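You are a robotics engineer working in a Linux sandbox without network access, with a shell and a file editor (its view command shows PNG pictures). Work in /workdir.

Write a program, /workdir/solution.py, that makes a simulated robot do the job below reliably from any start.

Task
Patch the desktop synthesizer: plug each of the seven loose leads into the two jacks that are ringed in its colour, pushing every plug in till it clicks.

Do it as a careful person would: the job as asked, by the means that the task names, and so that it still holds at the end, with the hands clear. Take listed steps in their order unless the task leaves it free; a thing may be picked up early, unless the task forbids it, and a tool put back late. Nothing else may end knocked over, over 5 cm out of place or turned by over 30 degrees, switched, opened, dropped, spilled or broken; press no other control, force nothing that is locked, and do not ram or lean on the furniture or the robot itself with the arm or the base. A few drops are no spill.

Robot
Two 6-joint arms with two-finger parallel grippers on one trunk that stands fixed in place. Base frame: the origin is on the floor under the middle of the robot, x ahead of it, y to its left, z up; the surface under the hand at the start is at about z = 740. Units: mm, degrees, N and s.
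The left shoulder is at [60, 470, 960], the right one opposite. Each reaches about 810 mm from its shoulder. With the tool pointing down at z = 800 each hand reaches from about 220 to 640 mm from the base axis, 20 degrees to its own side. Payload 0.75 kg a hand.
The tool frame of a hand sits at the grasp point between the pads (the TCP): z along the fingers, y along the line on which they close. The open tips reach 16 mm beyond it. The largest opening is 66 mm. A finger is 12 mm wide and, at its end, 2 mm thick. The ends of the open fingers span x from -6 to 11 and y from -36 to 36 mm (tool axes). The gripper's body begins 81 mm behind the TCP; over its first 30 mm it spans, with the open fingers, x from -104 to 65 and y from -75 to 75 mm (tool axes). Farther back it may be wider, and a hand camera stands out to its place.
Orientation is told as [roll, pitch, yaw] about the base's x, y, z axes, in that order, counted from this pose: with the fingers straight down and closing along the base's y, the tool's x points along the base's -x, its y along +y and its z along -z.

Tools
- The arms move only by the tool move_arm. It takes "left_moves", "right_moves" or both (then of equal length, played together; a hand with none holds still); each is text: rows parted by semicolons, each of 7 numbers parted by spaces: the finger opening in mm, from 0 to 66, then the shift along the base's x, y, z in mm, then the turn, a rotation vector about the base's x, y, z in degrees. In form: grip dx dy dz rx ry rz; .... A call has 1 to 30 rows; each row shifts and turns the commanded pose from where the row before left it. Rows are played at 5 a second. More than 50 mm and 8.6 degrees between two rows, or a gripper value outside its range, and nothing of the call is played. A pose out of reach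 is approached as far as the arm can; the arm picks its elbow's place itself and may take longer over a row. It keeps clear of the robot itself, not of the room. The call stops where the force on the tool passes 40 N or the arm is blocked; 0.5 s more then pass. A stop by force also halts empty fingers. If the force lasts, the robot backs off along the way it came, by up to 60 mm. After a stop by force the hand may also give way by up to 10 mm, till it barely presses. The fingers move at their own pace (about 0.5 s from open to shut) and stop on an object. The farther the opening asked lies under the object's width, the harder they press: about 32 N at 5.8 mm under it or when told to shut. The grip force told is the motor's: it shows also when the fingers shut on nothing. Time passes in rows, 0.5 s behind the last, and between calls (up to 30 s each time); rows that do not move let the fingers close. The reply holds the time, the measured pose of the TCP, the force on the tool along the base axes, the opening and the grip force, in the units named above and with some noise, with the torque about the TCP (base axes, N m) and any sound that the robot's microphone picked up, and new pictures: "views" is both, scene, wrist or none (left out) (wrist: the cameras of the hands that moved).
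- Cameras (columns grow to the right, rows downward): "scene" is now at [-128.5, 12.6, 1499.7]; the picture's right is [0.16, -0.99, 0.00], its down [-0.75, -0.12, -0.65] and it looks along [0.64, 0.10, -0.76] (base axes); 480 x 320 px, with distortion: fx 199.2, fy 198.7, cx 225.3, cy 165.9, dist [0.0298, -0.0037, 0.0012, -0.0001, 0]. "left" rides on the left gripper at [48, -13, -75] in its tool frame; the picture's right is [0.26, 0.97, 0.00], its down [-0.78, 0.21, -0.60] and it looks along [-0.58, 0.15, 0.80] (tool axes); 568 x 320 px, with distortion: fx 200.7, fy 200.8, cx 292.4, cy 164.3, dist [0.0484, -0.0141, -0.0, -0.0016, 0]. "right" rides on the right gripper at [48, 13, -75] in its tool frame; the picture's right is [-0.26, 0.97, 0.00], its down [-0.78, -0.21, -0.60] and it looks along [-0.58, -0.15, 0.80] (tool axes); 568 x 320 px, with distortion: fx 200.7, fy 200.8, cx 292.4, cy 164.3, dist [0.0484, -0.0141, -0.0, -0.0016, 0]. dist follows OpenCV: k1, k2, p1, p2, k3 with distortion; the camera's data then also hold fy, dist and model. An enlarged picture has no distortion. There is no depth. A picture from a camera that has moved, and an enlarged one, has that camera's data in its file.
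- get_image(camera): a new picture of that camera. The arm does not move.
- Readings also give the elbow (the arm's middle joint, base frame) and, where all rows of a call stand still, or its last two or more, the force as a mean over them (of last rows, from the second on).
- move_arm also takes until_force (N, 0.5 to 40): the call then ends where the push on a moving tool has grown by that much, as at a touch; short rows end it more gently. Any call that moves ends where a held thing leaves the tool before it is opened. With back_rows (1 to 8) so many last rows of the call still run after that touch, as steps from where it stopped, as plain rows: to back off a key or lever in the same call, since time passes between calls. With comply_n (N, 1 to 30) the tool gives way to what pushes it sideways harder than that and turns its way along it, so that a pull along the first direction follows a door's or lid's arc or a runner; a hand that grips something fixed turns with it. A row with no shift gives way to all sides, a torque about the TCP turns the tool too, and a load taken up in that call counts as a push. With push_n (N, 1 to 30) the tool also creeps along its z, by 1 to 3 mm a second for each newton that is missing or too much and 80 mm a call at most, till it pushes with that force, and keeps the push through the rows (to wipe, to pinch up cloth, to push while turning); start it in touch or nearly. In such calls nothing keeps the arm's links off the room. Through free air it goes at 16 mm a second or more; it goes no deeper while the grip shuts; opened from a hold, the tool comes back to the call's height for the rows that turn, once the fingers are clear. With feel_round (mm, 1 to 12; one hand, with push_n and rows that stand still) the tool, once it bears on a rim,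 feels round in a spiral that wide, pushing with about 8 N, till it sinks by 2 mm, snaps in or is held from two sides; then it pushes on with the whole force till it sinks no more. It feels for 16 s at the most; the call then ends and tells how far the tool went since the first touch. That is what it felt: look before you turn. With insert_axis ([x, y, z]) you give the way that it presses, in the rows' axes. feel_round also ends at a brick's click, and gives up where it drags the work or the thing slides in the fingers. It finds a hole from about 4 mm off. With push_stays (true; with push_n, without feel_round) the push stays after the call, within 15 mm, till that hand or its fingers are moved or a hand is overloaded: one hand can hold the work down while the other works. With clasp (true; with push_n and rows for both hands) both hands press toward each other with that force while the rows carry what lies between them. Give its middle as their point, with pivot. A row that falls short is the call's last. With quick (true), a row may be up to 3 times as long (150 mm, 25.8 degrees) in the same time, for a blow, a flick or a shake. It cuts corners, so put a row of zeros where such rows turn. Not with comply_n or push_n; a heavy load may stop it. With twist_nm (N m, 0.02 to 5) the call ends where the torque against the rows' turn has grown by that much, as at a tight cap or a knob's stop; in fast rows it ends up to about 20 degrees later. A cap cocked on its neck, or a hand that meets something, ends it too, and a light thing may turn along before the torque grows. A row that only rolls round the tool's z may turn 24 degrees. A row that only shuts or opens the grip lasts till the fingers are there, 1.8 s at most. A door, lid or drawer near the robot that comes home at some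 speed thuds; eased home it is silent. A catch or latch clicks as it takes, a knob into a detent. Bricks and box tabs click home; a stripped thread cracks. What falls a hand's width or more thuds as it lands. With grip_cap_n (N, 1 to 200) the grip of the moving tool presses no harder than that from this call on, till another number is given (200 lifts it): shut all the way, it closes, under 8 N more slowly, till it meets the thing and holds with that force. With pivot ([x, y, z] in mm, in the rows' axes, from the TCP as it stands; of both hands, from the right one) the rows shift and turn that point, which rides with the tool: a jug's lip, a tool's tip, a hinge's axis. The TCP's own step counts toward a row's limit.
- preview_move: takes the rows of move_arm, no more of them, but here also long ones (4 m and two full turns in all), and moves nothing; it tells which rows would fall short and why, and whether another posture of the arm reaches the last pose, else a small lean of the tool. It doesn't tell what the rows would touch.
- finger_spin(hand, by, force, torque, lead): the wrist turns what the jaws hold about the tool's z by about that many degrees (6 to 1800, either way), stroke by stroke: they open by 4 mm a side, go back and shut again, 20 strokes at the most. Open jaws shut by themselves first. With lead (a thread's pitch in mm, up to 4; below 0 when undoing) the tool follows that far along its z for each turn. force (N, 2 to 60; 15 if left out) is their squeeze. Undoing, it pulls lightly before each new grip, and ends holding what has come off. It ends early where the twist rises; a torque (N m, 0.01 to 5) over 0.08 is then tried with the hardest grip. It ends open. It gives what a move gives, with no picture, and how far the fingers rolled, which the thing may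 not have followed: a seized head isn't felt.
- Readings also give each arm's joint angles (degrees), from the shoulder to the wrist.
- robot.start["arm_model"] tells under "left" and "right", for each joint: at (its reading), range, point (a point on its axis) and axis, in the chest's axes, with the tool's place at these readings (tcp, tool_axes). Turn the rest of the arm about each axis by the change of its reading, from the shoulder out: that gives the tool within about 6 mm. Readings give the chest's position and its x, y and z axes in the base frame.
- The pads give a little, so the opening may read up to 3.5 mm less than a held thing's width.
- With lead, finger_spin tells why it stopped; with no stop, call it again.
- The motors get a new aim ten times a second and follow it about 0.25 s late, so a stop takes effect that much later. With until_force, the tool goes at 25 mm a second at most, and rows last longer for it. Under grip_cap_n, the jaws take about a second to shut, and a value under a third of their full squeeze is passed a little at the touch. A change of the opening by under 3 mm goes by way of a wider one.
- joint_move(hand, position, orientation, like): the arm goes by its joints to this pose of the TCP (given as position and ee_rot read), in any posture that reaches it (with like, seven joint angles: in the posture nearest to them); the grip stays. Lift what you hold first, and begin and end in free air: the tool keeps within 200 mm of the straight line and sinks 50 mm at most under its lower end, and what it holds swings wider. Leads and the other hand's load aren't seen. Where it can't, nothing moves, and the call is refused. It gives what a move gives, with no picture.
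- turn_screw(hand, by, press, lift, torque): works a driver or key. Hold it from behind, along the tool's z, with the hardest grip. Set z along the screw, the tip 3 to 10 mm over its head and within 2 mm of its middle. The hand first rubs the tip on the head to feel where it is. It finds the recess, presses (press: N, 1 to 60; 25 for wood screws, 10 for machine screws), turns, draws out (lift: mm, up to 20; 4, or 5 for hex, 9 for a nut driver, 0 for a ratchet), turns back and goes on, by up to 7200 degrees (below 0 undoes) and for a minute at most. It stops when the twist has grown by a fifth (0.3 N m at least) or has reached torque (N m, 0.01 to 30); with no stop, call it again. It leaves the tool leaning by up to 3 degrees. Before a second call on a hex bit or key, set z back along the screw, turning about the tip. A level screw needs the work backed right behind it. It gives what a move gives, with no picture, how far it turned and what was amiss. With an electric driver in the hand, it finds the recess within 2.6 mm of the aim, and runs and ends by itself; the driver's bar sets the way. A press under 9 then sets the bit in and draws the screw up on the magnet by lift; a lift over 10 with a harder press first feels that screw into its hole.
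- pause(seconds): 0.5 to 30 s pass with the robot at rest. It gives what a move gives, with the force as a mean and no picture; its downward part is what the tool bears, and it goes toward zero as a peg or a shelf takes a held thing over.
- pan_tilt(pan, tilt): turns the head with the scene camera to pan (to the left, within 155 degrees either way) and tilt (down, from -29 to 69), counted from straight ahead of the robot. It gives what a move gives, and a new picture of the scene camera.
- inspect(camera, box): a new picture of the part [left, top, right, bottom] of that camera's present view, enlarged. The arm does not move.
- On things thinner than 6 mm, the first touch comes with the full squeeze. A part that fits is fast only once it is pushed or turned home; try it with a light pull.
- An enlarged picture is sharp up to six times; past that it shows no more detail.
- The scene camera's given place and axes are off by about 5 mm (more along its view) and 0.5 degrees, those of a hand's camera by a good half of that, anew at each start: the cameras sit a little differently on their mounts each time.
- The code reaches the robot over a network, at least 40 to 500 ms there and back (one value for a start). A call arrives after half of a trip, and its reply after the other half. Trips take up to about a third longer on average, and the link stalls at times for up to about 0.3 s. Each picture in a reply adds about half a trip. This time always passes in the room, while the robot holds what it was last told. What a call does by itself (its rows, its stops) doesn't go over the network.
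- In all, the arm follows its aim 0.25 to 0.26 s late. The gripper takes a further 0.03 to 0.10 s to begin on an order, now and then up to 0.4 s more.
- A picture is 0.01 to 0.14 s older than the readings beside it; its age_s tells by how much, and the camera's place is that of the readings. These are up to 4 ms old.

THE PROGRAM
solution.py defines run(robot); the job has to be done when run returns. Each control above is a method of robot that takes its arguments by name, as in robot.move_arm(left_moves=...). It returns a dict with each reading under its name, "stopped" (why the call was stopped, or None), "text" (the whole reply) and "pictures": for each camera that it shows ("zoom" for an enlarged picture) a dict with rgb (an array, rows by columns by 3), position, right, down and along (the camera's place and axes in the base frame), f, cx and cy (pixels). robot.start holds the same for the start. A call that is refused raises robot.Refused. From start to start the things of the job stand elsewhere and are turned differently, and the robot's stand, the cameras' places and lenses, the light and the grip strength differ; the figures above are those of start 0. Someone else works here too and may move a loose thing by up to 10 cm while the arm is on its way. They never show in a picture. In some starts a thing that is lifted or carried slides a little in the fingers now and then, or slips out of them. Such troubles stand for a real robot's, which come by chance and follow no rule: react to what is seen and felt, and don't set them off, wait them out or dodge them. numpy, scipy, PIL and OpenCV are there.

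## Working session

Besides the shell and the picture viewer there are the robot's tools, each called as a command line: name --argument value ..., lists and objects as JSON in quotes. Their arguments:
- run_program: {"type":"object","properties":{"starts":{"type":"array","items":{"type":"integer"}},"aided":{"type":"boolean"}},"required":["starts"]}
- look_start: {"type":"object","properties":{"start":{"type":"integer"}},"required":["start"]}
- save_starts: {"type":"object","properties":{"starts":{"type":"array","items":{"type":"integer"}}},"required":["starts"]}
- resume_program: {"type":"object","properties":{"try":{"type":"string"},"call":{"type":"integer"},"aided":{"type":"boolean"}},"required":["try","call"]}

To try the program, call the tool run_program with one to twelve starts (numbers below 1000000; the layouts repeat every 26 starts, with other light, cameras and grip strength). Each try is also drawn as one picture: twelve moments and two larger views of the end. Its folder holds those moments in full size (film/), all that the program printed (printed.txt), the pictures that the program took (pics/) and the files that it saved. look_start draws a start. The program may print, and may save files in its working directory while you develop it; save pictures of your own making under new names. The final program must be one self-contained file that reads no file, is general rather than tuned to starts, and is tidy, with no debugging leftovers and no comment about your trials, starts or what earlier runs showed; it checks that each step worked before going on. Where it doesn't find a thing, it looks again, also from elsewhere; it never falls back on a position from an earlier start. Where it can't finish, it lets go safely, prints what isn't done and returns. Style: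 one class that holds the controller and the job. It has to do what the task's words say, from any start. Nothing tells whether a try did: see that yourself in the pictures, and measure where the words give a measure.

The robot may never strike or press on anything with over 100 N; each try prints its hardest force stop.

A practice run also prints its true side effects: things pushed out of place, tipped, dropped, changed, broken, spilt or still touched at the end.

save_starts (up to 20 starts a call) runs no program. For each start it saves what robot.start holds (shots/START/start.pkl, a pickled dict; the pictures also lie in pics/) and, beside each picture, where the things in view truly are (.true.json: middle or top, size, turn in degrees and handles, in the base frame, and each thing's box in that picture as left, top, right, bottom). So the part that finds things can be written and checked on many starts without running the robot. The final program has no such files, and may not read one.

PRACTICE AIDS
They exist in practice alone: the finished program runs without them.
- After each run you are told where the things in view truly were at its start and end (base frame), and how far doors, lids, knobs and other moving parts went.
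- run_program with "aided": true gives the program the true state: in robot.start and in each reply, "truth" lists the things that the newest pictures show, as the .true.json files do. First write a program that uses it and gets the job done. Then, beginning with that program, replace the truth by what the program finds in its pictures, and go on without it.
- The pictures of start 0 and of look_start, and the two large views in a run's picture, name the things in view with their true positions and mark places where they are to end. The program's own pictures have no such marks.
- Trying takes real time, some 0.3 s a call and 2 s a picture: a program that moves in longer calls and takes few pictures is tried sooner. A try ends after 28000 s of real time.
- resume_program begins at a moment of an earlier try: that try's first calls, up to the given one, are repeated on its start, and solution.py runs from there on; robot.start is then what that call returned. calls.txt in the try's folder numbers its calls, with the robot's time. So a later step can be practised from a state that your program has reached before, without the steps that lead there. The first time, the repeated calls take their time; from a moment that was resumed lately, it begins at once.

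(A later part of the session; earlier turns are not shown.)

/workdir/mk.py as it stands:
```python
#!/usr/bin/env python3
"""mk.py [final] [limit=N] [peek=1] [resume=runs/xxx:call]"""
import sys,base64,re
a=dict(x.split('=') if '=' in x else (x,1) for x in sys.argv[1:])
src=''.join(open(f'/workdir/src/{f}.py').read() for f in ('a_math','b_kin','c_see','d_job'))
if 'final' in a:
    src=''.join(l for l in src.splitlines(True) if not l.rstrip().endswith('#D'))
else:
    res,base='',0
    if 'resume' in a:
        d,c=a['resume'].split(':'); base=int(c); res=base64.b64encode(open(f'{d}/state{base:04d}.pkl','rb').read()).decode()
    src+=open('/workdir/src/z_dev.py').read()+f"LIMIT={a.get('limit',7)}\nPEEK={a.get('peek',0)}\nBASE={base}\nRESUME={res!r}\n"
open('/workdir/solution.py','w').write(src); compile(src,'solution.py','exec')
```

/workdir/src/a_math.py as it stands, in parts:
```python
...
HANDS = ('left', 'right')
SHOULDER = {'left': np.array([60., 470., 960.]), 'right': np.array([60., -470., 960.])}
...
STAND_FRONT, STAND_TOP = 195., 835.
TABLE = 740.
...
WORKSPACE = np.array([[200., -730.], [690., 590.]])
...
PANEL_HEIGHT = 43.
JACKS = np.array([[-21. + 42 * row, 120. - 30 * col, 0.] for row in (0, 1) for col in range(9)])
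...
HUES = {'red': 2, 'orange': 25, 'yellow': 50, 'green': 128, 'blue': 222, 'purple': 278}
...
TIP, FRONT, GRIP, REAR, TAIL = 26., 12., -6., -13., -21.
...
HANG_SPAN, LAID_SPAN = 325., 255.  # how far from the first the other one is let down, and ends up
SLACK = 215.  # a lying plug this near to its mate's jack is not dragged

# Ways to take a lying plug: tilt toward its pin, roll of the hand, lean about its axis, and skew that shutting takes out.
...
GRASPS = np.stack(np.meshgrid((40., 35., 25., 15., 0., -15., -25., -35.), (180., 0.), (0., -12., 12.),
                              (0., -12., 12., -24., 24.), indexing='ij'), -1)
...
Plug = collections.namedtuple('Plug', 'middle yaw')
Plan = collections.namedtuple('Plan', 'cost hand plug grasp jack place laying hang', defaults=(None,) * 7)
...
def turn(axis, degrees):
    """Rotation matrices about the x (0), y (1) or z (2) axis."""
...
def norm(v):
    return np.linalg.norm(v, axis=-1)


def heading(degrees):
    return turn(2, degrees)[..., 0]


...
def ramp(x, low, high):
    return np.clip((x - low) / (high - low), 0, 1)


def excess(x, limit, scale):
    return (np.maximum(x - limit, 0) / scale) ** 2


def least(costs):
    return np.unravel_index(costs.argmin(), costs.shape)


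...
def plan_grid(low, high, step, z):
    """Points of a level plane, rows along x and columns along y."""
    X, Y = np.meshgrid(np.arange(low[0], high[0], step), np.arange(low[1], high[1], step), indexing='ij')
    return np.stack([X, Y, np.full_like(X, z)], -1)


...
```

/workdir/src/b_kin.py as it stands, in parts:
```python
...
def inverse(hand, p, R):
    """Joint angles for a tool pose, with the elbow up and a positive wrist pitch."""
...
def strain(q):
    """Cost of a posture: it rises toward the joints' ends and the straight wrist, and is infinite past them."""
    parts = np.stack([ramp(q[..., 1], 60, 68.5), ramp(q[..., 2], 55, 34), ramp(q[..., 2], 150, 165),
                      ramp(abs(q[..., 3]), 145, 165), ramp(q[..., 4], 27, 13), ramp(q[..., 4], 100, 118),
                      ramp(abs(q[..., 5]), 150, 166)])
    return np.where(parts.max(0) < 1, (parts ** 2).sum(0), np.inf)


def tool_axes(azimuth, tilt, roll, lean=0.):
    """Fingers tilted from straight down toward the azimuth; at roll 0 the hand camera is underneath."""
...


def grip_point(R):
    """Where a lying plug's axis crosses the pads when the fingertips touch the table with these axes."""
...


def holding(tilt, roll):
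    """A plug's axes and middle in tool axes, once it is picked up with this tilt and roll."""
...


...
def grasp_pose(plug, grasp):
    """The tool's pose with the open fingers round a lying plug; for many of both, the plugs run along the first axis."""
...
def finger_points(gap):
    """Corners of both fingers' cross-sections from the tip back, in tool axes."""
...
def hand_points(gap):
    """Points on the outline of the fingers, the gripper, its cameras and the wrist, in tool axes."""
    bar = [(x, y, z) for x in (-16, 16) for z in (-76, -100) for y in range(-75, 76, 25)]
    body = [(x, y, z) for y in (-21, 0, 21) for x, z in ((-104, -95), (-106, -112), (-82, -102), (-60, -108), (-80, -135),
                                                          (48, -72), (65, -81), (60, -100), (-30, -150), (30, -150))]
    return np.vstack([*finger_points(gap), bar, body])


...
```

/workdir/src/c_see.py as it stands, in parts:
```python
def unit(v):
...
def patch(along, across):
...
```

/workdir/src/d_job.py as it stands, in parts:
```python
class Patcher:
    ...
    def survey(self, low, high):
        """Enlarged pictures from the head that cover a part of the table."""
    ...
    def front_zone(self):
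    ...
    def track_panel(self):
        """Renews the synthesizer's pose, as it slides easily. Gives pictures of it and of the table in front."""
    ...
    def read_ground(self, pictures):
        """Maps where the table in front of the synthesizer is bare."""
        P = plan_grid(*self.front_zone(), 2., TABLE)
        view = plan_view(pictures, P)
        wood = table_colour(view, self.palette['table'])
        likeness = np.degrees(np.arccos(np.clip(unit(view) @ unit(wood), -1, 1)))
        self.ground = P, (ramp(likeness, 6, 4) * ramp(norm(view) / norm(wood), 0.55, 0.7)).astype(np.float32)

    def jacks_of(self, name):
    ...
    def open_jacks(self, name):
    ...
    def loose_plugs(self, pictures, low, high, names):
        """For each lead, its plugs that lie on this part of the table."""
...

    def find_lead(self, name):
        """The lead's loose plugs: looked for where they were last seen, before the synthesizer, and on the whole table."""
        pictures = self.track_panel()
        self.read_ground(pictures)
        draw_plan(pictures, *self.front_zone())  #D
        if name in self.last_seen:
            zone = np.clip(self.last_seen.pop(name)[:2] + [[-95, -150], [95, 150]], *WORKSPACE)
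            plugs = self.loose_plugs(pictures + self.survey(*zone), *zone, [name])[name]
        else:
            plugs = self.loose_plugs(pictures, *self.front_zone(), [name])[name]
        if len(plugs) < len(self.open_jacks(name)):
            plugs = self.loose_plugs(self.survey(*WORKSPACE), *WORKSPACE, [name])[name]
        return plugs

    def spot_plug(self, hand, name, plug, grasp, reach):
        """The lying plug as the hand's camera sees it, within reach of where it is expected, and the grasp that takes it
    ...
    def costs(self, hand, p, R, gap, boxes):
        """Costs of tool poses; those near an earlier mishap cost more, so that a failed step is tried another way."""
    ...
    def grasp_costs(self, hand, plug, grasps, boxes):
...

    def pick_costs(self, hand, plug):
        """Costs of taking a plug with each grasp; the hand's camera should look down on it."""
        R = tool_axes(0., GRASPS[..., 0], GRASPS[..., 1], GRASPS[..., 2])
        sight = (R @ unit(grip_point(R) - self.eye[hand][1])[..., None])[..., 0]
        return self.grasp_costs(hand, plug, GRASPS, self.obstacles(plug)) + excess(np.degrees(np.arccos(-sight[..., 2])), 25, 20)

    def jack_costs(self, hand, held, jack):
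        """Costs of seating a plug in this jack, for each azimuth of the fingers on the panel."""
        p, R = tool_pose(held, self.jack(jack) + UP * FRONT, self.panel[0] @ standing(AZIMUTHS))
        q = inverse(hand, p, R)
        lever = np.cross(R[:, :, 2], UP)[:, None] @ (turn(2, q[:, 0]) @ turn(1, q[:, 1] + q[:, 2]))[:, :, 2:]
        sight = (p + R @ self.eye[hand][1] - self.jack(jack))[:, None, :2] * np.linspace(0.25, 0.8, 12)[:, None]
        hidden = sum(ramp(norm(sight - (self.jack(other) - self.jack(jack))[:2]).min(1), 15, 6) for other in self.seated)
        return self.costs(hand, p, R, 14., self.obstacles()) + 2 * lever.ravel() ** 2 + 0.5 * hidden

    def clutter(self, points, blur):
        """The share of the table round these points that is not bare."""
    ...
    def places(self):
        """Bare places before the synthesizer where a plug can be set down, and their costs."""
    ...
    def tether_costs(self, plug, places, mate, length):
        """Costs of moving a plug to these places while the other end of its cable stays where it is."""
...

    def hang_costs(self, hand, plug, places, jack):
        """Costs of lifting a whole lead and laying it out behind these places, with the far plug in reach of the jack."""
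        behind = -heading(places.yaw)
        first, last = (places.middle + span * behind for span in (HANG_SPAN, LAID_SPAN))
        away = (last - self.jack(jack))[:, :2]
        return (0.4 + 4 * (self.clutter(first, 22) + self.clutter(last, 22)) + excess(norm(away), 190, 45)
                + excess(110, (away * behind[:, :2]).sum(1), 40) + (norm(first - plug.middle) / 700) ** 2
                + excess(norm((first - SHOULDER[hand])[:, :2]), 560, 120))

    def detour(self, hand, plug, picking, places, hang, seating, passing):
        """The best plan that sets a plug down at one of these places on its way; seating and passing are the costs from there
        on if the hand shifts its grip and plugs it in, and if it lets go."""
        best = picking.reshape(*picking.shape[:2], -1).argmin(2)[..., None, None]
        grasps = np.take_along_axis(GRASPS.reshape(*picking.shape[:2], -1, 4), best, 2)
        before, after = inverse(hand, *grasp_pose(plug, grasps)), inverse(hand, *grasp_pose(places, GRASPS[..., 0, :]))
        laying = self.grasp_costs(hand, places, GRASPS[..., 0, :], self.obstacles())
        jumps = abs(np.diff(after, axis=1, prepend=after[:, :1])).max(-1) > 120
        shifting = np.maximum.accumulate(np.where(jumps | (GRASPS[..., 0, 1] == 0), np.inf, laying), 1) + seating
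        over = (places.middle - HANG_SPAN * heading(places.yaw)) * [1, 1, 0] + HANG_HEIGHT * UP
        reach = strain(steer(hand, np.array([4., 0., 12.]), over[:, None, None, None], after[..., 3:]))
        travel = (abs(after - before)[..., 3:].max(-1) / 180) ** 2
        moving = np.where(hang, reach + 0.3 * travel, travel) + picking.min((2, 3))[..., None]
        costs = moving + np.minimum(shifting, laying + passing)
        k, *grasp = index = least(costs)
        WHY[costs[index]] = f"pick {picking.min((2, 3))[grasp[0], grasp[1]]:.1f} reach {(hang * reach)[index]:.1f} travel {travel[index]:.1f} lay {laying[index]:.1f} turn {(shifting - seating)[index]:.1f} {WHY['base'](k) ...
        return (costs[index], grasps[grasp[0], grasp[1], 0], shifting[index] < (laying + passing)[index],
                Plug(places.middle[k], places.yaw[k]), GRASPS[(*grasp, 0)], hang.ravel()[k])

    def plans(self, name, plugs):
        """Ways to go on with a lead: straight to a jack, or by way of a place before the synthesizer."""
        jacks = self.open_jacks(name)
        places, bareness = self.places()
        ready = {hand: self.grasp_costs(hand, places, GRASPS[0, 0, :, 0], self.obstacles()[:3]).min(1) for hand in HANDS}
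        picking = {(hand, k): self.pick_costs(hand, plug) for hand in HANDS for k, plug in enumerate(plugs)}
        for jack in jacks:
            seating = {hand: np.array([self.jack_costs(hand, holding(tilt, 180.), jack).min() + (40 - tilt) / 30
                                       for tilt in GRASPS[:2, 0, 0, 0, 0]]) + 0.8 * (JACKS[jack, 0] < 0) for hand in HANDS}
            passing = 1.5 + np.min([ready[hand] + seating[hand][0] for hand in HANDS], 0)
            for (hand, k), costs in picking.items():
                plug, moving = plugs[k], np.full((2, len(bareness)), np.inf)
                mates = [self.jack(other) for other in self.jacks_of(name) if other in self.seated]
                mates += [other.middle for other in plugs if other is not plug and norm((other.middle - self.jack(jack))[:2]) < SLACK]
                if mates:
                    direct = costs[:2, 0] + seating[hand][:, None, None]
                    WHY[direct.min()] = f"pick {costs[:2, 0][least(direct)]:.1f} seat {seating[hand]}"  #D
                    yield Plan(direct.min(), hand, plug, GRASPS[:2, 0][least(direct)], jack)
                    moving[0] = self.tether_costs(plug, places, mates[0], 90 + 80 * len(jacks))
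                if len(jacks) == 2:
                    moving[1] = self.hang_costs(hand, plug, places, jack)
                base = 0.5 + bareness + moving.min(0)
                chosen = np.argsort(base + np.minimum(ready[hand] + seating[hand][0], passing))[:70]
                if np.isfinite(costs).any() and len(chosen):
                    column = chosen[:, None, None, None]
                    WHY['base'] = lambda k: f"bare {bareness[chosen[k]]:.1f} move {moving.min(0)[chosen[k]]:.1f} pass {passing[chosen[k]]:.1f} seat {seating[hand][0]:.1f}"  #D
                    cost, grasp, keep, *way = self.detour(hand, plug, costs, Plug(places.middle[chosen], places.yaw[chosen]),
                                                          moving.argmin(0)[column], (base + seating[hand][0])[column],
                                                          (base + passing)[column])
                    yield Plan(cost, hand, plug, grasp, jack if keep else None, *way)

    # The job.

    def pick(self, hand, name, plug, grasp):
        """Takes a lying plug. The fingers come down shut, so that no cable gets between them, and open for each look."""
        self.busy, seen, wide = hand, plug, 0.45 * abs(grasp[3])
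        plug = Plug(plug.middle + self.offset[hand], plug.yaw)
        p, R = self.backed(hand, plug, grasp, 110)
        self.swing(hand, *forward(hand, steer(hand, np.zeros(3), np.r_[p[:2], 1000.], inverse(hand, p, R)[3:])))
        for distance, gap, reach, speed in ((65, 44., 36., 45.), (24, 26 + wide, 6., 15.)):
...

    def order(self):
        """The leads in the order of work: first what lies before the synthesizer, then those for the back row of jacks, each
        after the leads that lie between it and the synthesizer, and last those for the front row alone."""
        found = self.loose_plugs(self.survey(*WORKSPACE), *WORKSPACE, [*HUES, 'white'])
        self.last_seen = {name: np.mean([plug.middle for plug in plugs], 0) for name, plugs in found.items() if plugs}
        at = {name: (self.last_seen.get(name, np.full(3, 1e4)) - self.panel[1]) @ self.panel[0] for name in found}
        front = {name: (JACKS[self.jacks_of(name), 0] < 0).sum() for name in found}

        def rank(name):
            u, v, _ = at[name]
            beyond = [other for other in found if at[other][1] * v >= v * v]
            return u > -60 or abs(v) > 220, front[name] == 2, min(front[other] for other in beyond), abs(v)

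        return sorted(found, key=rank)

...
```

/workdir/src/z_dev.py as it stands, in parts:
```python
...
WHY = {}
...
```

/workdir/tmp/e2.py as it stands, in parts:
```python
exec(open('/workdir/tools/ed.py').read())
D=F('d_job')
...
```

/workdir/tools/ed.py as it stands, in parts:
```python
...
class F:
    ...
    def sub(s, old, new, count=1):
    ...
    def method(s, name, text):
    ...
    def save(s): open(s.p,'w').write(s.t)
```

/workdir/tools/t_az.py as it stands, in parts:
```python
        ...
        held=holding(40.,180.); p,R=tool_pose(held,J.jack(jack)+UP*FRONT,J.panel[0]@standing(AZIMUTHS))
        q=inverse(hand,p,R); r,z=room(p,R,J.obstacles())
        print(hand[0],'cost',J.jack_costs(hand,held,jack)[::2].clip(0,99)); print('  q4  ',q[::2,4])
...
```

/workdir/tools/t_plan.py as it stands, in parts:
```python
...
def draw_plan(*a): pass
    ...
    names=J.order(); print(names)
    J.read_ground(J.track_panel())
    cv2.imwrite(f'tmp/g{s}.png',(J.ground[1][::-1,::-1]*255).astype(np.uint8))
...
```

```bash
cd /workdir && python3 - <<'EOF'
exec(open('/workdir/tools/ed.py').read())
B=F('b_kin')
B.sub("    return np.vstack([*finger_points(gap), bar, body])","""    corners = finger_points(gap).reshape(2, -1, 2, 2, 3)
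    return np.vstack([corners.reshape(-1, 3), (corners[:, 1:] + corners[:, :-1]).mean(3).reshape(-1, 3) / 2, bar, body])""")
B.save()
D=F('d_job')
D.method('obstacles','''
    def obstacles(self, reach=0.):
        """Boxes to keep clear of. Beside the synthesizer, what stands farther out than it and than this reach is taken to be tall."""
        x, y, _ = self.panel[1]
        boxes = [(*self.panel, (-49, -155, -PANEL_HEIGHT), (79, 155, 0)), (*self.panel, (52, -140, 0), (72, 140, 20)),
                 (np.eye(3), 0, (-500, -900, 0), (STAND_FRONT, 900, STAND_TOP))]
        boxes += [(np.eye(3), 0, (max(x + 20, reach), y + side - 350, 0), (1200, y + side + 350, TABLE + 190)) for side in (-570, 570)]
        return boxes + [(*self.panel, JACKS[jack] - [5, 5, 0], JACKS[jack] + [5, 5, FRONT - TAIL - 2]) for jack in self.seated]
''')
D.method('pick_costs','''
    def pick_costs(self, hand, plug):
        """Costs of taking a plug with each grasp; the hand's camera should look down on it, and the table beside it be bare."""
        R = tool_axes(0., GRASPS[..., 0], GRASPS[..., 1], GRASPS[..., 2])
        sight = (R @ unit(grip_point(R) - self.eye[hand][1])[..., None])[..., 0]
        beside = plug.middle + patch(range(-20, 16, 3), (-15, -12, 12, 15)) @ turn(2, plug.yaw).T
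        return (self.grasp_costs(hand, plug, GRASPS, self.obstacles(plug.middle[0] + 65)) + 8 * self.clutter(beside, 1).mean()
                + excess(np.degrees(np.arccos(-sight[..., 2])), 25, 20))
''')
D.sub("return self.costs(hand, p, R, 14., self.obstacles()) + 2","return self.costs(hand, p, R, 14., self.obstacles(np.inf)) + 2")
D.sub("self.obstacles(np.inf))","self.obstacles(1000.))")
D.sub("self.obstacles()[:3]).min(1)","self.obstacles()[:5]).min(1)")
D.sub("""        P = plan_grid(*self.front_zone(), 2., TABLE)
""","""        P = plan_grid(*WORKSPACE, 2., TABLE + 4)
""")
D.sub("Maps where the table in front of the synthesizer is bare.","Maps where these pictures show the table bare.")
D.method('find_lead','''
    def find_lead(self, name):
        """The lead's loose plugs: looked for where they were last seen or before the synthesizer, then on the whole table."""
        pictures, zone = self.track_panel(), self.front_zone()
        draw_plan(pictures, *zone)  #D
        if name in self.last_seen:
            zone = np.clip(self.last_seen.pop(name)[:2] + [[-95, -150], [95, 150]], *WORKSPACE)
            pictures += self.survey(*zone)
        plugs = self.loose_plugs(pictures, *zone, [name])[name]
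        if len(plugs) < len(self.open_jacks(name)):
            pictures = self.survey(*WORKSPACE)
            plugs = self.loose_plugs(pictures, *WORKSPACE, [name])[name]
        self.read_ground(pictures)
        return plugs
''')
D.sub("""                    moving[0] = self.tether_costs(plug, places, mates[0], 90 + 80 * len(jacks))
""","""                    if mates[0][0] < self.panel[1][0] - 60 or len(jacks) == 1:
                        moving[0] = self.tether_costs(plug, places, mates[0], 90 + 80 * len(jacks))
""")
D.sub("""                chosen = np.argsort(base + np.minimum(ready[hand] + seating[hand][0], passing))[:70]
""","""                rough = base + np.minimum(ready[hand] + seating[hand][0], passing)
                ranked = np.argsort(rough)[:np.sum(rough < rough.min(initial=np.inf) + 5)]
                chosen = np.array([k for yaw in set(places.yaw) for k in ranked[places.yaw[ranked] == yaw][:16:2]], int)
""")
D.sub("(hang * reach)[index]","np.where(hang, reach, 0)[index]")
D.method('order','''
    def order(self):
        """The leads in the order of work: first what lies before the synthesizer, then from the back row of jacks to the
        front row and from the inner jacks to the outer ones."""
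        found = self.loose_plugs(self.survey(*WORKSPACE), *WORKSPACE, [*HUES, 'white'])
        self.last_seen = {name: np.mean([plug.middle for plug in plugs], 0) for name, plugs in found.items() if plugs}

        def rank(name):
            aside, jacks = abs(self.last_seen.get(name, np.full(3, np.inf))[1] - self.panel[1][1]), JACKS[self.jacks_of(name)]
            return aside > 160, -jacks[:, 0].sum(), abs(jacks[:, 1]).max(), aside

        return sorted(found, key=rank)
''')
D.save()
EOF
./mk.py; sed -i 's/J.read_ground(J.track_panel())/J.track_panel(); J.read_ground(S["tiles"])/' tools/t_plan.py; (python3 tools/t_plan.py 0 3 5 > tmp/p1.txt 2>&1 & python3 tools/t_plan.py 7 9 11 > tmp/p2.txt 2>&1; wait); cat tmp/p1.txt tmp/p2.txt | sed 's/\.  */ /g; s/\.\]/]/g; s/ [a-z]* 0\.[01]//g; s/  */ /g' | grep -v "^panel\|track"
```

```text
===== 0
['blue', 'orange', 'yellow', 'purple', 'white', 'red', 'green']
blue 2
 PLAN 0.7 right (347,-65)@70 [ 40 180 0 12] jack 14 | pick 0.5 seat [0.2 0.4]
 PLAN 1.62 right (309,-50)@70 [ 40 180 0 12] jack 3 | pick 0.6 seat [1.1 1.2]
orange 2
 PLAN 2.49 left (365,366)@-30 [ 35 180 0 -12] jack 12 via (357,-126)@-83 [ 35 180 0 0] HANG | pick 0.8 travel 0.5 move 0.6 pass 1.8 seat 0.3
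 PLAN 0.28 right (325,128)@97 [ 40 180 0 0] jack 15 | seat [0.2 0.3]
yellow 2
 PLAN 2.36 left (329,260)@-25 [ 0 180 0 12] jack 10 via (358,227)@82 [ 0 180 0 0] HANG | pick 0.3 travel 0.3 move 1.1 pass 1.7 seat 0.2
 PLAN 3.12 right (323,-25)@-98 [ 0 180 0 0] jack 13 via (332,-53)@-53 [ 0 180 0 0] | turn 0.2 move 1.3 pass 2.7 seat 0.9
purple 2
 PLAN 2.83 left (509,237)@25 [ 40 180 0 -12] jack 6 via (300,-158)@-98 [ 40 180 0 0] HANG | pick 0.2 travel 0.9 move 0.6 pass 2.5 seat 1.1
 PLAN 0.8 right (335,95)@82 [ 40 180 0 0] jack 16 | pick 0.6 seat [0.2 0.3]
white 2
 PLAN 3.48 right (399,-367)@-162 [-35 0 -12 0] jack None via (360,-276)@-83 [-35 0 0 0] HANG | pick 0.3 travel 0.2 turn inf move 0.9 pass 1.7 seat 0.2
 PLAN 0.23 right (360,-276)@-83 [ 40 180 0 0] jack 17 | seat [0.2 0.3]
 PLAN 1.44 right (329,-23)@97 [ 40 180 0 0] jack 8 | pick 0.5 seat [0.9 1.1]
red 2
 PLAN 7.0 right (483,-456)@-157 [-35 0 -12 0] jack None via (360,-150)@-83 [-35 0 0 0] HANG | pick 0.2 turn inf move 3.6 pass 2.6 seat 2.3
 PLAN 1.58 left (360,-150)@-83 [ 35 180 12 0] jack 0 | pick 0.5 seat [0.9 1.1]
 PLAN 1.73 left (328,103)@97 [ 35 180 0 -12] jack 11 | pick 0.2 seat [1.1 1.5]
green 2
 PLAN 4.12 right (471,-229)@-154 [-15 180 0 12] jack 5 via (308,20)@112 [-15 180 0 0] HANG | pick 1.0 travel 0.7 lay 0.3 turn 0.4 bare 0.2 move 0.4 pass 3.3 seat 1.5
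 PLAN 2.02 right (404,-217)@-68 [ 40 180 0 24] jack 1 | pick 0.9 seat [1.1 1.3]
t 1.8349206447601318
===== 3
['blue', 'orange', 'yellow', 'purple', 'white', 'red', 'green']
blue 2
 PLAN 0.31 left (360,92)@52 [ 40 180 0 0] jack 14 | seat [0.3 0.5]
 PLAN 1.23 left (328,115)@50 [ 40 180 0 12] jack 3 | pick 0.2 seat [1 1.1]
orange 2
 PLAN 3.25 left (349,403)@-30 [ 0 180 0 -12] jack 12 via (316,-51)@-104 [ 0 180 0 0] HANG | pick 1.1 move 1.2 pass 1.8 seat 0.3
 PLAN 2.62 left (376,197)@76 [ 40 180 0 0] jack 15 | pick 1.5 seat [1.2 1.6]
yellow 2
 PLAN 1.68 left (386,312)@-10 [ 35 180 0 0] jack 10 via (313,99)@-134 [ 35 180 0 0] HANG | travel 1.1 move 0.4 pass 1.7 seat 0.2
 PLAN 2.21 left (489,284)@46 [ 40 180 0 -12] jack 13 | pick 0.2 seat [2 2.2]
purple 2
 PLAN 2.48 left (454,234)@0 [ 40 180 0 0] jack 6 via (334,-150)@-89 [ 40 180 0 0] HANG | travel 0.8 move 0.6 pass 2.6 seat 1.1
 PLAN 0.27 right (328,104)@91 [ 40 180 0 0] jack 16 | seat [0.2 0.3]
white 2
 PLAN 1.34 right (336,-386)@150 [ 0 180 0 0] jack 17 via (332,-75)@121 [ 0 180 0 0] HANG | move 0.5 pass 1.7 seat 0.2
 PLAN 1.15 right (464,-293)@-59 [ 40 180 0 12] jack 8 | pick 0.2 seat [1 1.1]
red 2
 PLAN 7.45 right (464,-394)@170 [-35 0 12 0] jack None via (379,-149)@-74 [-35 0 12 0] HANG | pick 0.2 travel 0.9 lay 0.2 turn inf move 3.6 pass 2.6 seat 7.2
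 PLAN 1.25 right (379,-149)@-74 [ 40 180 0 12] jack 0 | pick 0.2 seat [1.1 1.3]
 PLAN 1.66 left (307,95)@106 [ 35 180 0 -12] jack 11 | pick 0.3 seat [1 1.4]
green 2
 PLAN 4.66 right (457,-288)@-180 [-15 0 0 0] jack None via (314,24)@106 [-15 0 -12 0] HANG | travel 0.4 lay 0.3 turn inf move 0.5 pass 3.1 seat 1.6
 PLAN 1.28 right (386,-221)@-74 [ 40 180 0 12] jack 1 | pick 0.2 seat [1.1 1.3]
 PLAN 1.64 right (314,24)@106 [ 40 180 0 0] jack 5 | seat [1.6 1.8]
t 2.538086414337158
===== 5
['blue', 'orange', 'yellow', 'purple', 'white', 'red', 'green']
blue 2
 PLAN 0.88 right (273,9)@100 [ 40 180 0 0] jack 14 | pick 0.7 seat [0.2 0.3]
 PLAN 2.92 right (314,16)@100 [ 15 180 -12 0] jack 3 via (313,95)@86 [ 15 180 0 0] | pick 0.4 turn 0.3 move 0.6 pass 2.9 seat 1.0
orange 2
 PLAN 2.35 left (447,250)@9 [ 40 180 0 0] jack 12 via (283,-128)@-94 [ 40 180 0 0] HANG | travel 0.7 move 1.2 pass 1.8 seat 0.3
 PLAN 0.31 right (300,126)@86 [ 35 180 0 0] jack 15 | seat [0.2 0.3]
yellow 2
 PLAN 1.74 left (513,300)@10 [ 40 180 0 0] jack 10 via (306,-5)@-94 [ 40 180 0 0] HANG | travel 1.0 move 0.6 pass 1.7 seat 0.2
 PLAN 1.66 left (322,250)@86 [ 40 180 0 0] jack 13 | seat [1.6 2.1]
purple 2
 PLAN 3.17 left (363,218)@10 [ 35 180 0 24] jack 6 via (297,-154)@-94 [ 35 180 0 0] HANG | pick 0.8 travel 0.9 move 0.5 pass 2.5 seat 1.1
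 PLAN 1.24 right (313,100)@86 [ 35 180 0 -12] jack 16 | pick 0.9 seat [0.2 0.3]
white 2
 PLAN 1.91 right (290,-342)@-170 [ 0 180 0 0] jack 17 via (291,-254)@-94 [ 0 180 0 0] HANG | pick 0.2 move 1.0 pass 1.7
 PLAN 2.18 right (307,0)@86 [ 15 180 0 0] jack 8 via (288,-53)@101 [ 15 180 0 0] | turn 0.2 move 0.4 pass 2.5 seat 0.9
red 2
 PLAN 6.44 right (317,-450)@-160 [15 0 0 24] jack None via (314,120)@86 [ 15 0 -12 0] HANG | pick 1.6 travel 0.9 lay 0.4 turn inf move 1.2 pass 2.4 seat 5.8
 PLAN 1.51 left (298,-134)@-94 [ 35 180 0 12] jack 0 | pick 0.4 seat [0.9 1.1]
 PLAN 1.32 left (314,120)@86 [ 40 180 0 -12] jack 11 | pick 0.4 seat [1 1.4]
green 2
 PLAN 5.57 right (418,-224)@-156 [-35 0 12 0] jack None via (295,-179)@-94 [-35 0 0 0] HANG | pick 0.3 travel 1.3 turn inf move 1.6 pass 2.8 seat 1.6
 PLAN 1.47 left (311,75)@86 [ 35 180 -12 0] jack 5 | pick 0.3 seat [1.1 1.2]
 PLAN 1.87 right (295,-179)@-94 [ 35 180 0 12] jack 1 | pick 0.6 seat [1.1 1.2]
t 1.6409885883331299
<string>:1055: RuntimeWarning: invalid value encountered in subtract
===== 7
['blue', 'orange', 'yellow', 'purple', 'white', 'red', 'green']
blue 2
 PLAN 0.27 right (314,-53)@90 [ 40 180 0 0] jack 14 | seat [0.2 0.3]
 PLAN 1.77 right (355,-53)@90 [ 40 180 0 -12] jack 3 | pick 0.8 seat [1 1.1]
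orange 2
 PLAN 3.48 left (437,319)@27 [ 40 180 0 0] jack 12 via (305,-182)@-100 [ 40 180 0 0] HANG | travel 0.8 lay 1.1 turn 1.1 bare 0.6 move 0.7 pass 2.9 seat 0.3
 PLAN 0.66 right (349,69)@80 [ 35 180 0 0] jack 15 | pick 0.3 seat [0.1 0.3]
yellow 2
 PLAN 1.94 left (542,289)@20 [ 40 180 0 0] jack 10 via (313,-106)@-100 [ 40 180 0 0] HANG | travel 0.8 bare 0.3 move 0.6 pass 1.8 seat 0.3
 PLAN 0.93 right (358,145)@80 [ 40 180 0 0] jack 13 | seat [0.9 1.2]
purple 2
 PLAN inf left (423,137)@-32 [ 40 180 0 12] jack None via (311,-257)@-100 [ 40 180 0 0] HANG | pick 0.5 travel 0.9 lay inf turn nan bare 0.3 move 1.3 pass 1.7 seat inf
white 2
 PLAN 2.75 right (350,-413)@-180 [-15 180 12 0] jack 17 via (334,-180)@110 [-15 180 0 0] HANG | pick 1.6 move 0.5 pass 1.6
 PLAN 1.17 right (421,-420)@-70 [ 40 180 0 12] jack 8 | pick 0.2 seat [0.9 1.2]
red 2
 PLAN 4.12 right (355,-570)@160 [ 0 180 -12 -24] jack 0 via (330,46)@95 [ 0 180 0 0] HANG | pick 1.3 travel 0.7 move 0.9 pass 2.6 seat 1.1
 PLAN 1.58 right (352,-208)@-85 [ 40 180 0 12] jack 11 | pick 0.2 seat [1.4 1.9]
green 2
 PLAN 3.92 right (451,-384)@-170 [-15 0 12 0] jack None via (324,-55)@95 [-15 0 0 0] HANG | pick 0.3 travel 0.4 turn inf move 0.5 pass 2.4 seat 0.9
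 PLAN 0.97 right (345,-309)@-85 [ 40 180 0 0] jack 5 | seat [0.9 1.1]
 PLAN 1.11 right (324,-55)@95 [ 40 180 0 0] jack 1 | seat [1 1.1]
t 1.7890546321868896
===== 9
['blue', 'orange', 'yellow', 'purple', 'white', 'red', 'green']
blue 2
 PLAN 0.34 left (315,113)@70 [ 40 180 0 0] jack 14 | seat [0.3 0.5]
 PLAN 1.19 left (352,100)@70 [ 35 180 0 0] jack 3 | seat [1 1.1]
orange 2
 PLAN 2.08 left (498,382)@10 [ 40 180 0 0] jack 12 via (340,-105)@-95 [ 40 180 0 0] HANG | travel 1.0 move 0.8 pass 1.8 seat 0.3
 PLAN 0.31 right (364,149)@85 [ 40 180 0 0] jack 15 | seat [0.2 0.3]
yellow 2
 PLAN 1.62 left (497,335)@40 [ 40 180 0 0] jack 10 via (315,-52)@-95 [ 40 180 0 0] HANG | travel 0.5 move 0.5 pass 1.8 seat 0.2
 PLAN 1.8 left (339,201)@85 [ 40 180 0 0] jack 13 | seat [1.8 2.1]
purple 2
 PLAN 4.78 left (325,208)@0 [ 0 180 0 0] jack 6 via (310,-102)@-110 [ 0 180 12 0] HANG | travel 2.3 lay 1.2 turn 1.2 bare 0.2 move 1.1 pass 2.9 seat 1.1
 PLAN 6.48 right (399,137)@70 [ 40 180 -12 -24] jack 16 | pick 6.3 seat [0.2 0.3]
white 2
 PLAN 2.19 right (341,-306)@-160 [ 0 180 0 12] jack 17 via (371,-259)@-80 [ 0 180 0 0] HANG | pick 0.4 bare 0.2 move 0.9 pass 1.7 seat 0.2
 PLAN 1.18 right (328,-7)@100 [ 40 180 0 -12] jack 8 | pick 0.3 seat [0.9 1.1]
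red 2
 PLAN 6.94 right (465,-420)@-170 [-35 0 -12 0] jack None via (350,-156)@-80 [-35 0 12 0] HANG | pick 0.4 lay 0.2 turn inf move 3.2 pass 2.5 seat 6.9
 PLAN 1.25 right (350,-156)@-80 [ 40 180 0 12] jack 0 | pick 0.2 seat [1.1 1.3]
 PLAN 1.49 left (308,95)@100 [ 35 180 0 -12] jack 11 | pick 0.2 seat [0.9 1.3]
green 2
 PLAN 5.71 right (455,-241)@167 [-15 0 0 0] jack None via (322,22)@100 [-15 0 -12 0] HANG | travel 0.3 lay 0.4 turn inf move 1.2 pass 3.5 seat 1.7
 PLAN 1.73 right (365,-229)@-80 [ 0 180 0 0] jack 1 via (331,-205)@-80 [ 0 180 0 0] | pass 2.6 seat 1.1
 PLAN 2.01 right (322,22)@100 [ 40 180 0 -12] jack 5 | pick 0.4 seat [1.7 1.9]
t 2.2509498596191406
===== 11
['blue', 'orange', 'yellow', 'purple', 'white', 'red', 'green']
blue 2
 PLAN 1.05 right (297,3)@70 [ 40 180 0 24] jack 14 | pick 0.8 seat [0.3 0.4]
 PLAN 3.23 left (260,17)@70 [-15 180 12 0] jack 3 via (287,108)@93 [-15 180 0 0] | pick 0.9 lay 0.2 turn 0.2 move 0.7 pass 2.5 seat 1.0
orange 2
 PLAN 2.51 left (464,446)@30 [ 35 180 0 0] jack 12 via (313,-91)@-87 [ 35 180 0 0] HANG | travel 0.8 turn 0.3 move 1.2 pass 2.0 seat 0.2
 PLAN 0.58 right (299,164)@93 [ 35 180 0 0] jack 15 | pick 0.2 seat [0.3 0.4]
yellow 2
 PLAN 0.37 left (473,366)@0 [ 40 180 0 0] jack 10 | pick 0.2 seat [0.1 0.3]
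 PLAN 1.62 left (470,326)@0 [ 40 180 0 0] jack 13 | seat [1.6 2 ]
purple 2
 PLAN 5.01 left (261,201)@-10 [ 0 180 0 0] jack 6 via (282,-68)@-102 [ 0 180 0 0] HANG | pick 0.4 travel 2.4 lay 1.3 turn 1.3 move 1.0 pass 2.9 seat 1.1
 PLAN 6.74 right (334,182)@78 [ 40 180 -12 -24] jack 16 | pick 6.5 seat [0.2 0.3]
white 2
 PLAN 2.12 right (302,-328)@160 [ 0 180 0 -24] jack 17 via (280,-43)@123 [ 0 180 0 0] HANG | pick 0.7 move 0.7 pass 1.7 seat 0.2
 PLAN 1.13 right (420,-256)@-57 [ 40 180 0 12] jack 8 | pick 0.2 seat [0.9 1.1]
red 2
 PLAN 8.5 right (370,-439)@-170 [-35 0 -12 0] jack None via (298,-92)@-87 [-35 0 0 0] HANG | pick 0.2 reach 0.4 turn inf move 4.5 pass 2.8 seat 6.9
 PLAN 1.53 left (298,-92)@-87 [ 40 180 0 0] jack 11 | pick 0.6 seat [0.9 1.3]
 PLAN 1.24 left (284,163)@93 [ 35 180 0 0] jack 0 | seat [1 1.2]
green 2
 PLAN 5.36 right (431,-190)@-170 [-35 0 0 -12] jack None via (302,-167)@-87 [-35 0 0 0] HANG | pick 0.2 travel 0.8 turn inf move 1.9 pass 2.6 seat 1.7
 PLAN 1.16 left (288,88)@93 [ 35 180 0 0] jack 5 | seat [1 1.1]
 PLAN 1.49 right (302,-167)@-87 [ 40 180 0 0] jack 1 | pick 0.4 seat [1.1 1.3]
t 1.948486566543579
```

```bash
cd /workdir && python3 - <<'EOF'
exec(open('/workdir/tools/ed.py').read())
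A=F('a_math')
A.sub("SLACK = 215.  # a lying plug this near to its mate's jack is not dragged\n","SLACK = 200.  # a lying plug this near to its mate's jack is not dragged\n")
A.save()
D=F('d_job')
D.method('hang_costs','''
    def trail_costs(self, plug, jack):
        """Costs of a plug lying here while its mate goes into the jack: it should be in reach, and point away from it."""
        away = (plug.middle - self.jack(jack))[..., :2]
        return excess(norm(away), SLACK, 35) + ramp((away * heading(plug.yaw)[..., :2]).sum(-1), 120, -20) ** 2

    def hang_costs(self, hand, plug, places, jack):
        """Costs of lifting a whole lead and laying it out behind these places."""
        first, last = (places.middle - span * heading(places.yaw) for span in (HANG_SPAN, LAID_SPAN))
        return (0.4 + 4 * self.clutter(first, 25) + 8 * self.clutter(last, 25) + self.trail_costs(Plug(last, places.yaw + 180), jack)
                + (norm(first - plug.middle) / 700) ** 2 + excess(norm((first - SHOULDER[hand])[:, :2]), 560, 120))
''')
D.method('plans','''
    def plans(self, name, plugs):
        """Ways to go on with a lead: straight to a jack, or by way of a place before the synthesizer."""
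        jacks = self.open_jacks(name)
        places, bareness = self.places()
        ready = {hand: self.grasp_costs(hand, places, GRASPS[0, 0, :, 0], self.obstacles()[:5]).min(1) for hand in HANDS}
        able = {hand: strain(inverse(hand, *grasp_pose(places, GRASPS[1::3, :, 0, 0]))).min((1, 2)) for hand in HANDS}
        picking = {(hand, k): self.pick_costs(hand, plug) for hand in HANDS for k, plug in enumerate(plugs)}
        for jack in jacks:
            seating = {hand: np.array([self.jack_costs(hand, holding(tilt, 180.), jack).min() + (40 - tilt) / 30
                                       for tilt in GRASPS[:2, 0, 0, 0, 0]]) + 0.8 * (JACKS[jack, 0] < 0) for hand in HANDS}
            passing = 1.5 + np.min([ready[hand] + seating[hand][0] for hand in HANDS], 0)
            for (hand, k), costs in picking.items():
                plug, moving, trailing = plugs[k], np.full((2, len(bareness)), np.inf), np.inf
                if len(jacks) == 1:
                    mate, = set(self.jacks_of(name)) - {jack}
                    moving[0], trailing = self.tether_costs(plug, places, self.jack(mate), 170), 0
                else:
                    moving[1] = self.hang_costs(hand, plug, places, jack)
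                if len(plugs) == 2:
                    mate = plugs[1 - k]
                    trailing = self.trail_costs(mate, jack)
                    if mate.middle[0] < self.panel[1][0] - 60:
                        moving[0] = self.tether_costs(plug, places, mate.middle, 250) + trailing
                direct = costs[:2, 0] + seating[hand][:, None, None] + trailing
                WHY[direct.min()] = f"pick {costs[:2, 0][least(direct)]:.1f} trail {trailing:.1f} seat {seating[hand]}"  #D
                yield Plan(direct.min(), hand, plug, GRASPS[:2, 0][least(direct)], jack)
                base = 0.5 + bareness + moving.min(0)
                rough = base + np.minimum(ready[hand] + seating[hand][0], able[hand] + passing) + costs.min()
                ranked = np.argsort(rough)[:np.sum(rough < rough.min(initial=np.inf) + 5)]
                chosen = np.array([k for yaw in set(places.yaw) for k in ranked[places.yaw[ranked] == yaw][:24:2]], int)
                if len(chosen):
                    column = chosen[:, None, None, None]
                    WHY['base'] = lambda k: f"bare {bareness[chosen[k]]:.1f} move {moving.min(0)[chosen[k]]:.1f} pass {passing[chosen[k]]:.1f} seat {seating[hand][0]:.1f}"  #D
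                    cost, grasp, keep, *way = self.detour(hand, plug, costs, Plug(places.middle[chosen], places.yaw[chosen]),
                                                          moving.argmin(0)[column], (base + seating[hand][0])[column],
                                                          (base + passing)[column])
                    yield Plan(cost, hand, plug, grasp, jack if keep else None, *way)
''')
D.sub("turn {(shifting - seating)[index]:.1f}","turn {laying[(k, slice(0, grasp[0] + 1), *grasp[1:])].max():.1f}")
D.save()
EOF
./mk.py; (python3 tools/t_plan.py 7 9 14 18 > tmp/p1.txt 2>&1 & python3 tools/t_plan.py 4 11 22 > tmp/p2.txt 2>&1; wait); cat tmp/p1.txt tmp/p2.txt | sed 's/\.  */ /g; s/\.\]/]/g; s/ [a-z]* 0\.[0123]//g; s/  */ /g; s/seat \[.*//; s/ PLAN//' | grep -v "^panel\|track" | awk '/^[a-z]/{n=$1;next} /^==/{print;next} $1>2.4{print n,$0}'
```

```text
===== 7
 ['blue', 'orange', 'yellow', 'purple', 'white', 'red', 'green']
orange  3.58 left (437,319)@27 [ 40 180 0 0] jack 12 via (305,-182)@-100 [ 40 180 0 0] HANG | travel 0.8 lay 1.1 turn 1.1 bare 0.6 move 0.8 pass 2.9
purple  6.78 left (423,137)@-32 [ 0 180 12 0] jack None via (305,169)@95 [ 0 180 0 0] HANG | pick 0.5 travel 0.5 bare 0.5 move 3.1 pass 1.7 seat inf
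white  2.92 right (350,-413)@-180 [-15 180 12 0] jack 17 via (319,-181)@110 [-15 180 0 0] HANG | pick 1.6 move 0.5 pass 1.7
red  4.17 right (355,-570)@160 [ 0 180 -12 -24] jack 11 via (332,21)@95 [ 0 180 0 0] HANG | pick 1.3 travel 0.7 move 0.7 pass 2.9 seat 1.4
green  4.21 right (451,-384)@-170 [-15 0 12 0] jack None via (341,-79)@95 [-15 0 0 0] HANG | move 0.5 pass 2.7 seat 1.2
===== 9
t ['blue', 'orange', 'yellow', 'purple', 'white', 'red', 'green']
purple  3.44 left (325,208)@0 [ 0 180 0 0] jack 6 via (362,295)@85 [ 0 180 0 0] HANG | move 1.7 pass 2.6 seat 1.1
purple  2.75 right (339,41)@-95 [ 0 180 12 0] jack 16 via (308,-127)@-95 [ 0 180 0 0] | pick 0.5 move 1.3 pass 1.7
red  5.95 right (465,-420)@-170 [-15 0 -12 0] jack None via (371,-259)@-80 [-15 0 0 0] HANG | turn 1.7 move 2.3 pass 2.6 seat 1.1
red  2.77 left (328,-7)@100 [ 0 180 0 0] jack 11 via (321,173)@100 [ 0 180 0 0] | move 1.2 pass 2.5 seat 0.9
green  5.48 right (455,-241)@167 [-35 0 0 0] jack None via (313,-228)@-95 [-35 0 0 0] HANG | travel 0.9 turn 0.4 move 1.4 pass 3.2 seat 1.7
===== 14
t ['blue', 'orange', 'yellow', 'purple', 'white', 'red', 'green']
orange  4.02 left (430,250)@10 [ 40 180 0 0] jack 12 via (381,-134)@-97 [ 40 180 0 0] HANG | travel 0.7 lay 0.9 turn 0.9 move 2.1 pass 2.7
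yellow  5.26 left (600,136)@20 [ 25 180 0 -12] jack None via (434,127)@68 [ 25 180 0 0] | turn 0.8 move 1.2 pass 3.2 seat 14.4
white  3.06 right (461,-496)@166 [-15 0 12 0] jack None via (389,-82)@98 [-15 0 0 0] HANG | move 0.5 pass 1.7
red  4.79 right (446,-593)@-151 [ 0 0 0 12] jack None via (371,42)@98 [ 0 0 -12 0] HANG | travel 0.7 move 0.7 pass 2.9 seat 1.4
===== 18
t ['blue', 'orange', 'yellow', 'purple', 'white', 'red', 'green']
yellow  2.41 left (530,306)@0 [ 40 180 0 12] jack 13 | 
purple  2.69 left (506,262)@10 [ 40 180 0 0] jack 6 via (359,-134)@-85 [ 40 180 0 0] HANG | travel 1.0 move 0.7 pass 2.6 seat 1.1
white  3.54 right (350,-262)@-180 [-15 180 0 -12] jack 8 via (312,-113)@140 [-15 180 0 0] | pick 1.0 move 0.9 pass 2.5 seat 1.0
red  5.42 right (442,-386)@134 [-25 0 0 0] jack None via (359,-310)@-85 [-25 0 0 0] HANG | travel 0.5 move 2.1 pass 2.6 seat 1.1
red  4.6 left (337,-56)@95 [-15 180 0 0] jack 11 via (303,162)@95 [-15 180 0 0] | pick 0.8 move 1.9 pass 2.6 seat 1.0
green  5.26 right (442,-247)@150 [-35 0 0 0] jack None via (359,-310)@-85 [-35 0 0 0] HANG | travel 0.5 move 1.9 pass 2.6 seat 1.1
===== 4
t ['blue', 'orange', 'yellow', 'purple', 'white', 'red', 'green']
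orange  2.52 left (367,258)@10 [ 25 180 0 12] jack 12 via (306,-113)@-111 [ 25 180 0 0] HANG | travel 1.0 move 1.0 pass 1.8
yellow  4.9 left (534,240)@0 [ 25 180 0 0] jack None via (379,131)@84 [ 25 180 0 0] | turn 0.4 move 1.6 pass 2.5 seat 7.4
purple  2.72 right (351,104)@0 [ 15 180 12 24] jack 16 via (317,-290)@-96 [ 15 180 0 0] HANG | pick 1.3 travel 0.4 move 0.6 pass 1.7
white  3.89 right (348,-376)@-180 [ 0 180 -12 -12] jack 8 via (332,-292)@-96 [ 0 180 0 0] | pick 1.4 move 0.9 pass 2.5 seat 0.9
red  4.65 right (365,-573)@150 [ 0 180 -12 -12] jack 0 via (317,-290)@-96 [ 0 180 0 0] HANG | pick 0.6 move 2.3 pass 2.6 seat 1.1
red  2.51 right (345,-37)@84 [ 35 180 0 0] jack 11 | 
green  5.38 right (469,-352)@-170 [-15 0 12 0] jack None via (303,-12)@99 [-15 0 0 0] HANG | travel 0.4 move 1.2 pass 3.0 seat 1.5
===== 11
t ['blue', 'orange', 'yellow', 'purple', 'white', 'red', 'green']
purple  3.79 left (261,201)@-10 [ 0 180 0 0] jack 6 via (334,336)@78 [ 0 180 0 0] HANG | pick 0.4 move 1.6 pass 2.6 seat 1.1
purple  3.64 right (282,86)@-102 [-15 180 -12 -12] jack 16 via (316,-141)@-87 [-15 180 0 0] | pick 1.3 move 1.5 pass 1.7
red  5.53 right (370,-439)@-170 [-35 0 -12 0] jack None via (306,-242)@-87 [-35 0 0 0] HANG | move 2.2 pass 2.6 seat 1.0
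red  3.97 left (292,13)@93 [ 15 180 0 0] jack 11 via (337,286)@78 [ 15 180 0 0] | pick 0.4 move 2.1 pass 2.5 seat 0.9
green  4.5 right (431,-190)@-170 [ 0 180 12 12] jack 1 via (306,-242)@-87 [ 0 180 0 0] HANG | pick 1.0 move 1.8 pass 2.6 seat 1.1
===== 22
t ['blue', 'orange', 'yellow', 'purple', 'white', 'red', 'green']
blue  3.29 right (257,26)@90 [ 25 180 12 12] jack 3 via (291,90)@98 [ 25 180 0 0] | pick 1.1 move 0.5 pass 2.6 seat 1.1
orange  2.7 left (453,406)@10 [ 35 180 0 12] jack 12 via (322,-133)@-82 [ 35 180 0 0] HANG | travel 1.0 move 1.1 pass 2.0
purple  2.91 left (399,265)@-16 [ 40 180 0 0] jack 6 via (325,-158)@-82 [ 40 180 0 0] HANG | travel 1.0 move 0.8 pass 2.5 seat 1.1
red  4.62 right (309,-446)@-151 [ 0 180 0 24] jack 0 via (327,-283)@-82 [ 0 180 0 0] HANG | pick 0.7 move 2.2 pass 2.6 seat 1.1
red  4.04 left (292,-31)@98 [ 0 180 0 0] jack 11 via (312,270)@83 [ 0 180 0 0] | move 2.4 pass 2.5 seat 1.0
green  3.67 right (301,-183)@-170 [ 15 180 0 12] jack 5 via (283,39)@98 [ 15 180 0 0] HANG | travel 0.4 turn 0.4 move 0.8 pass 3.1 seat 1.6
```

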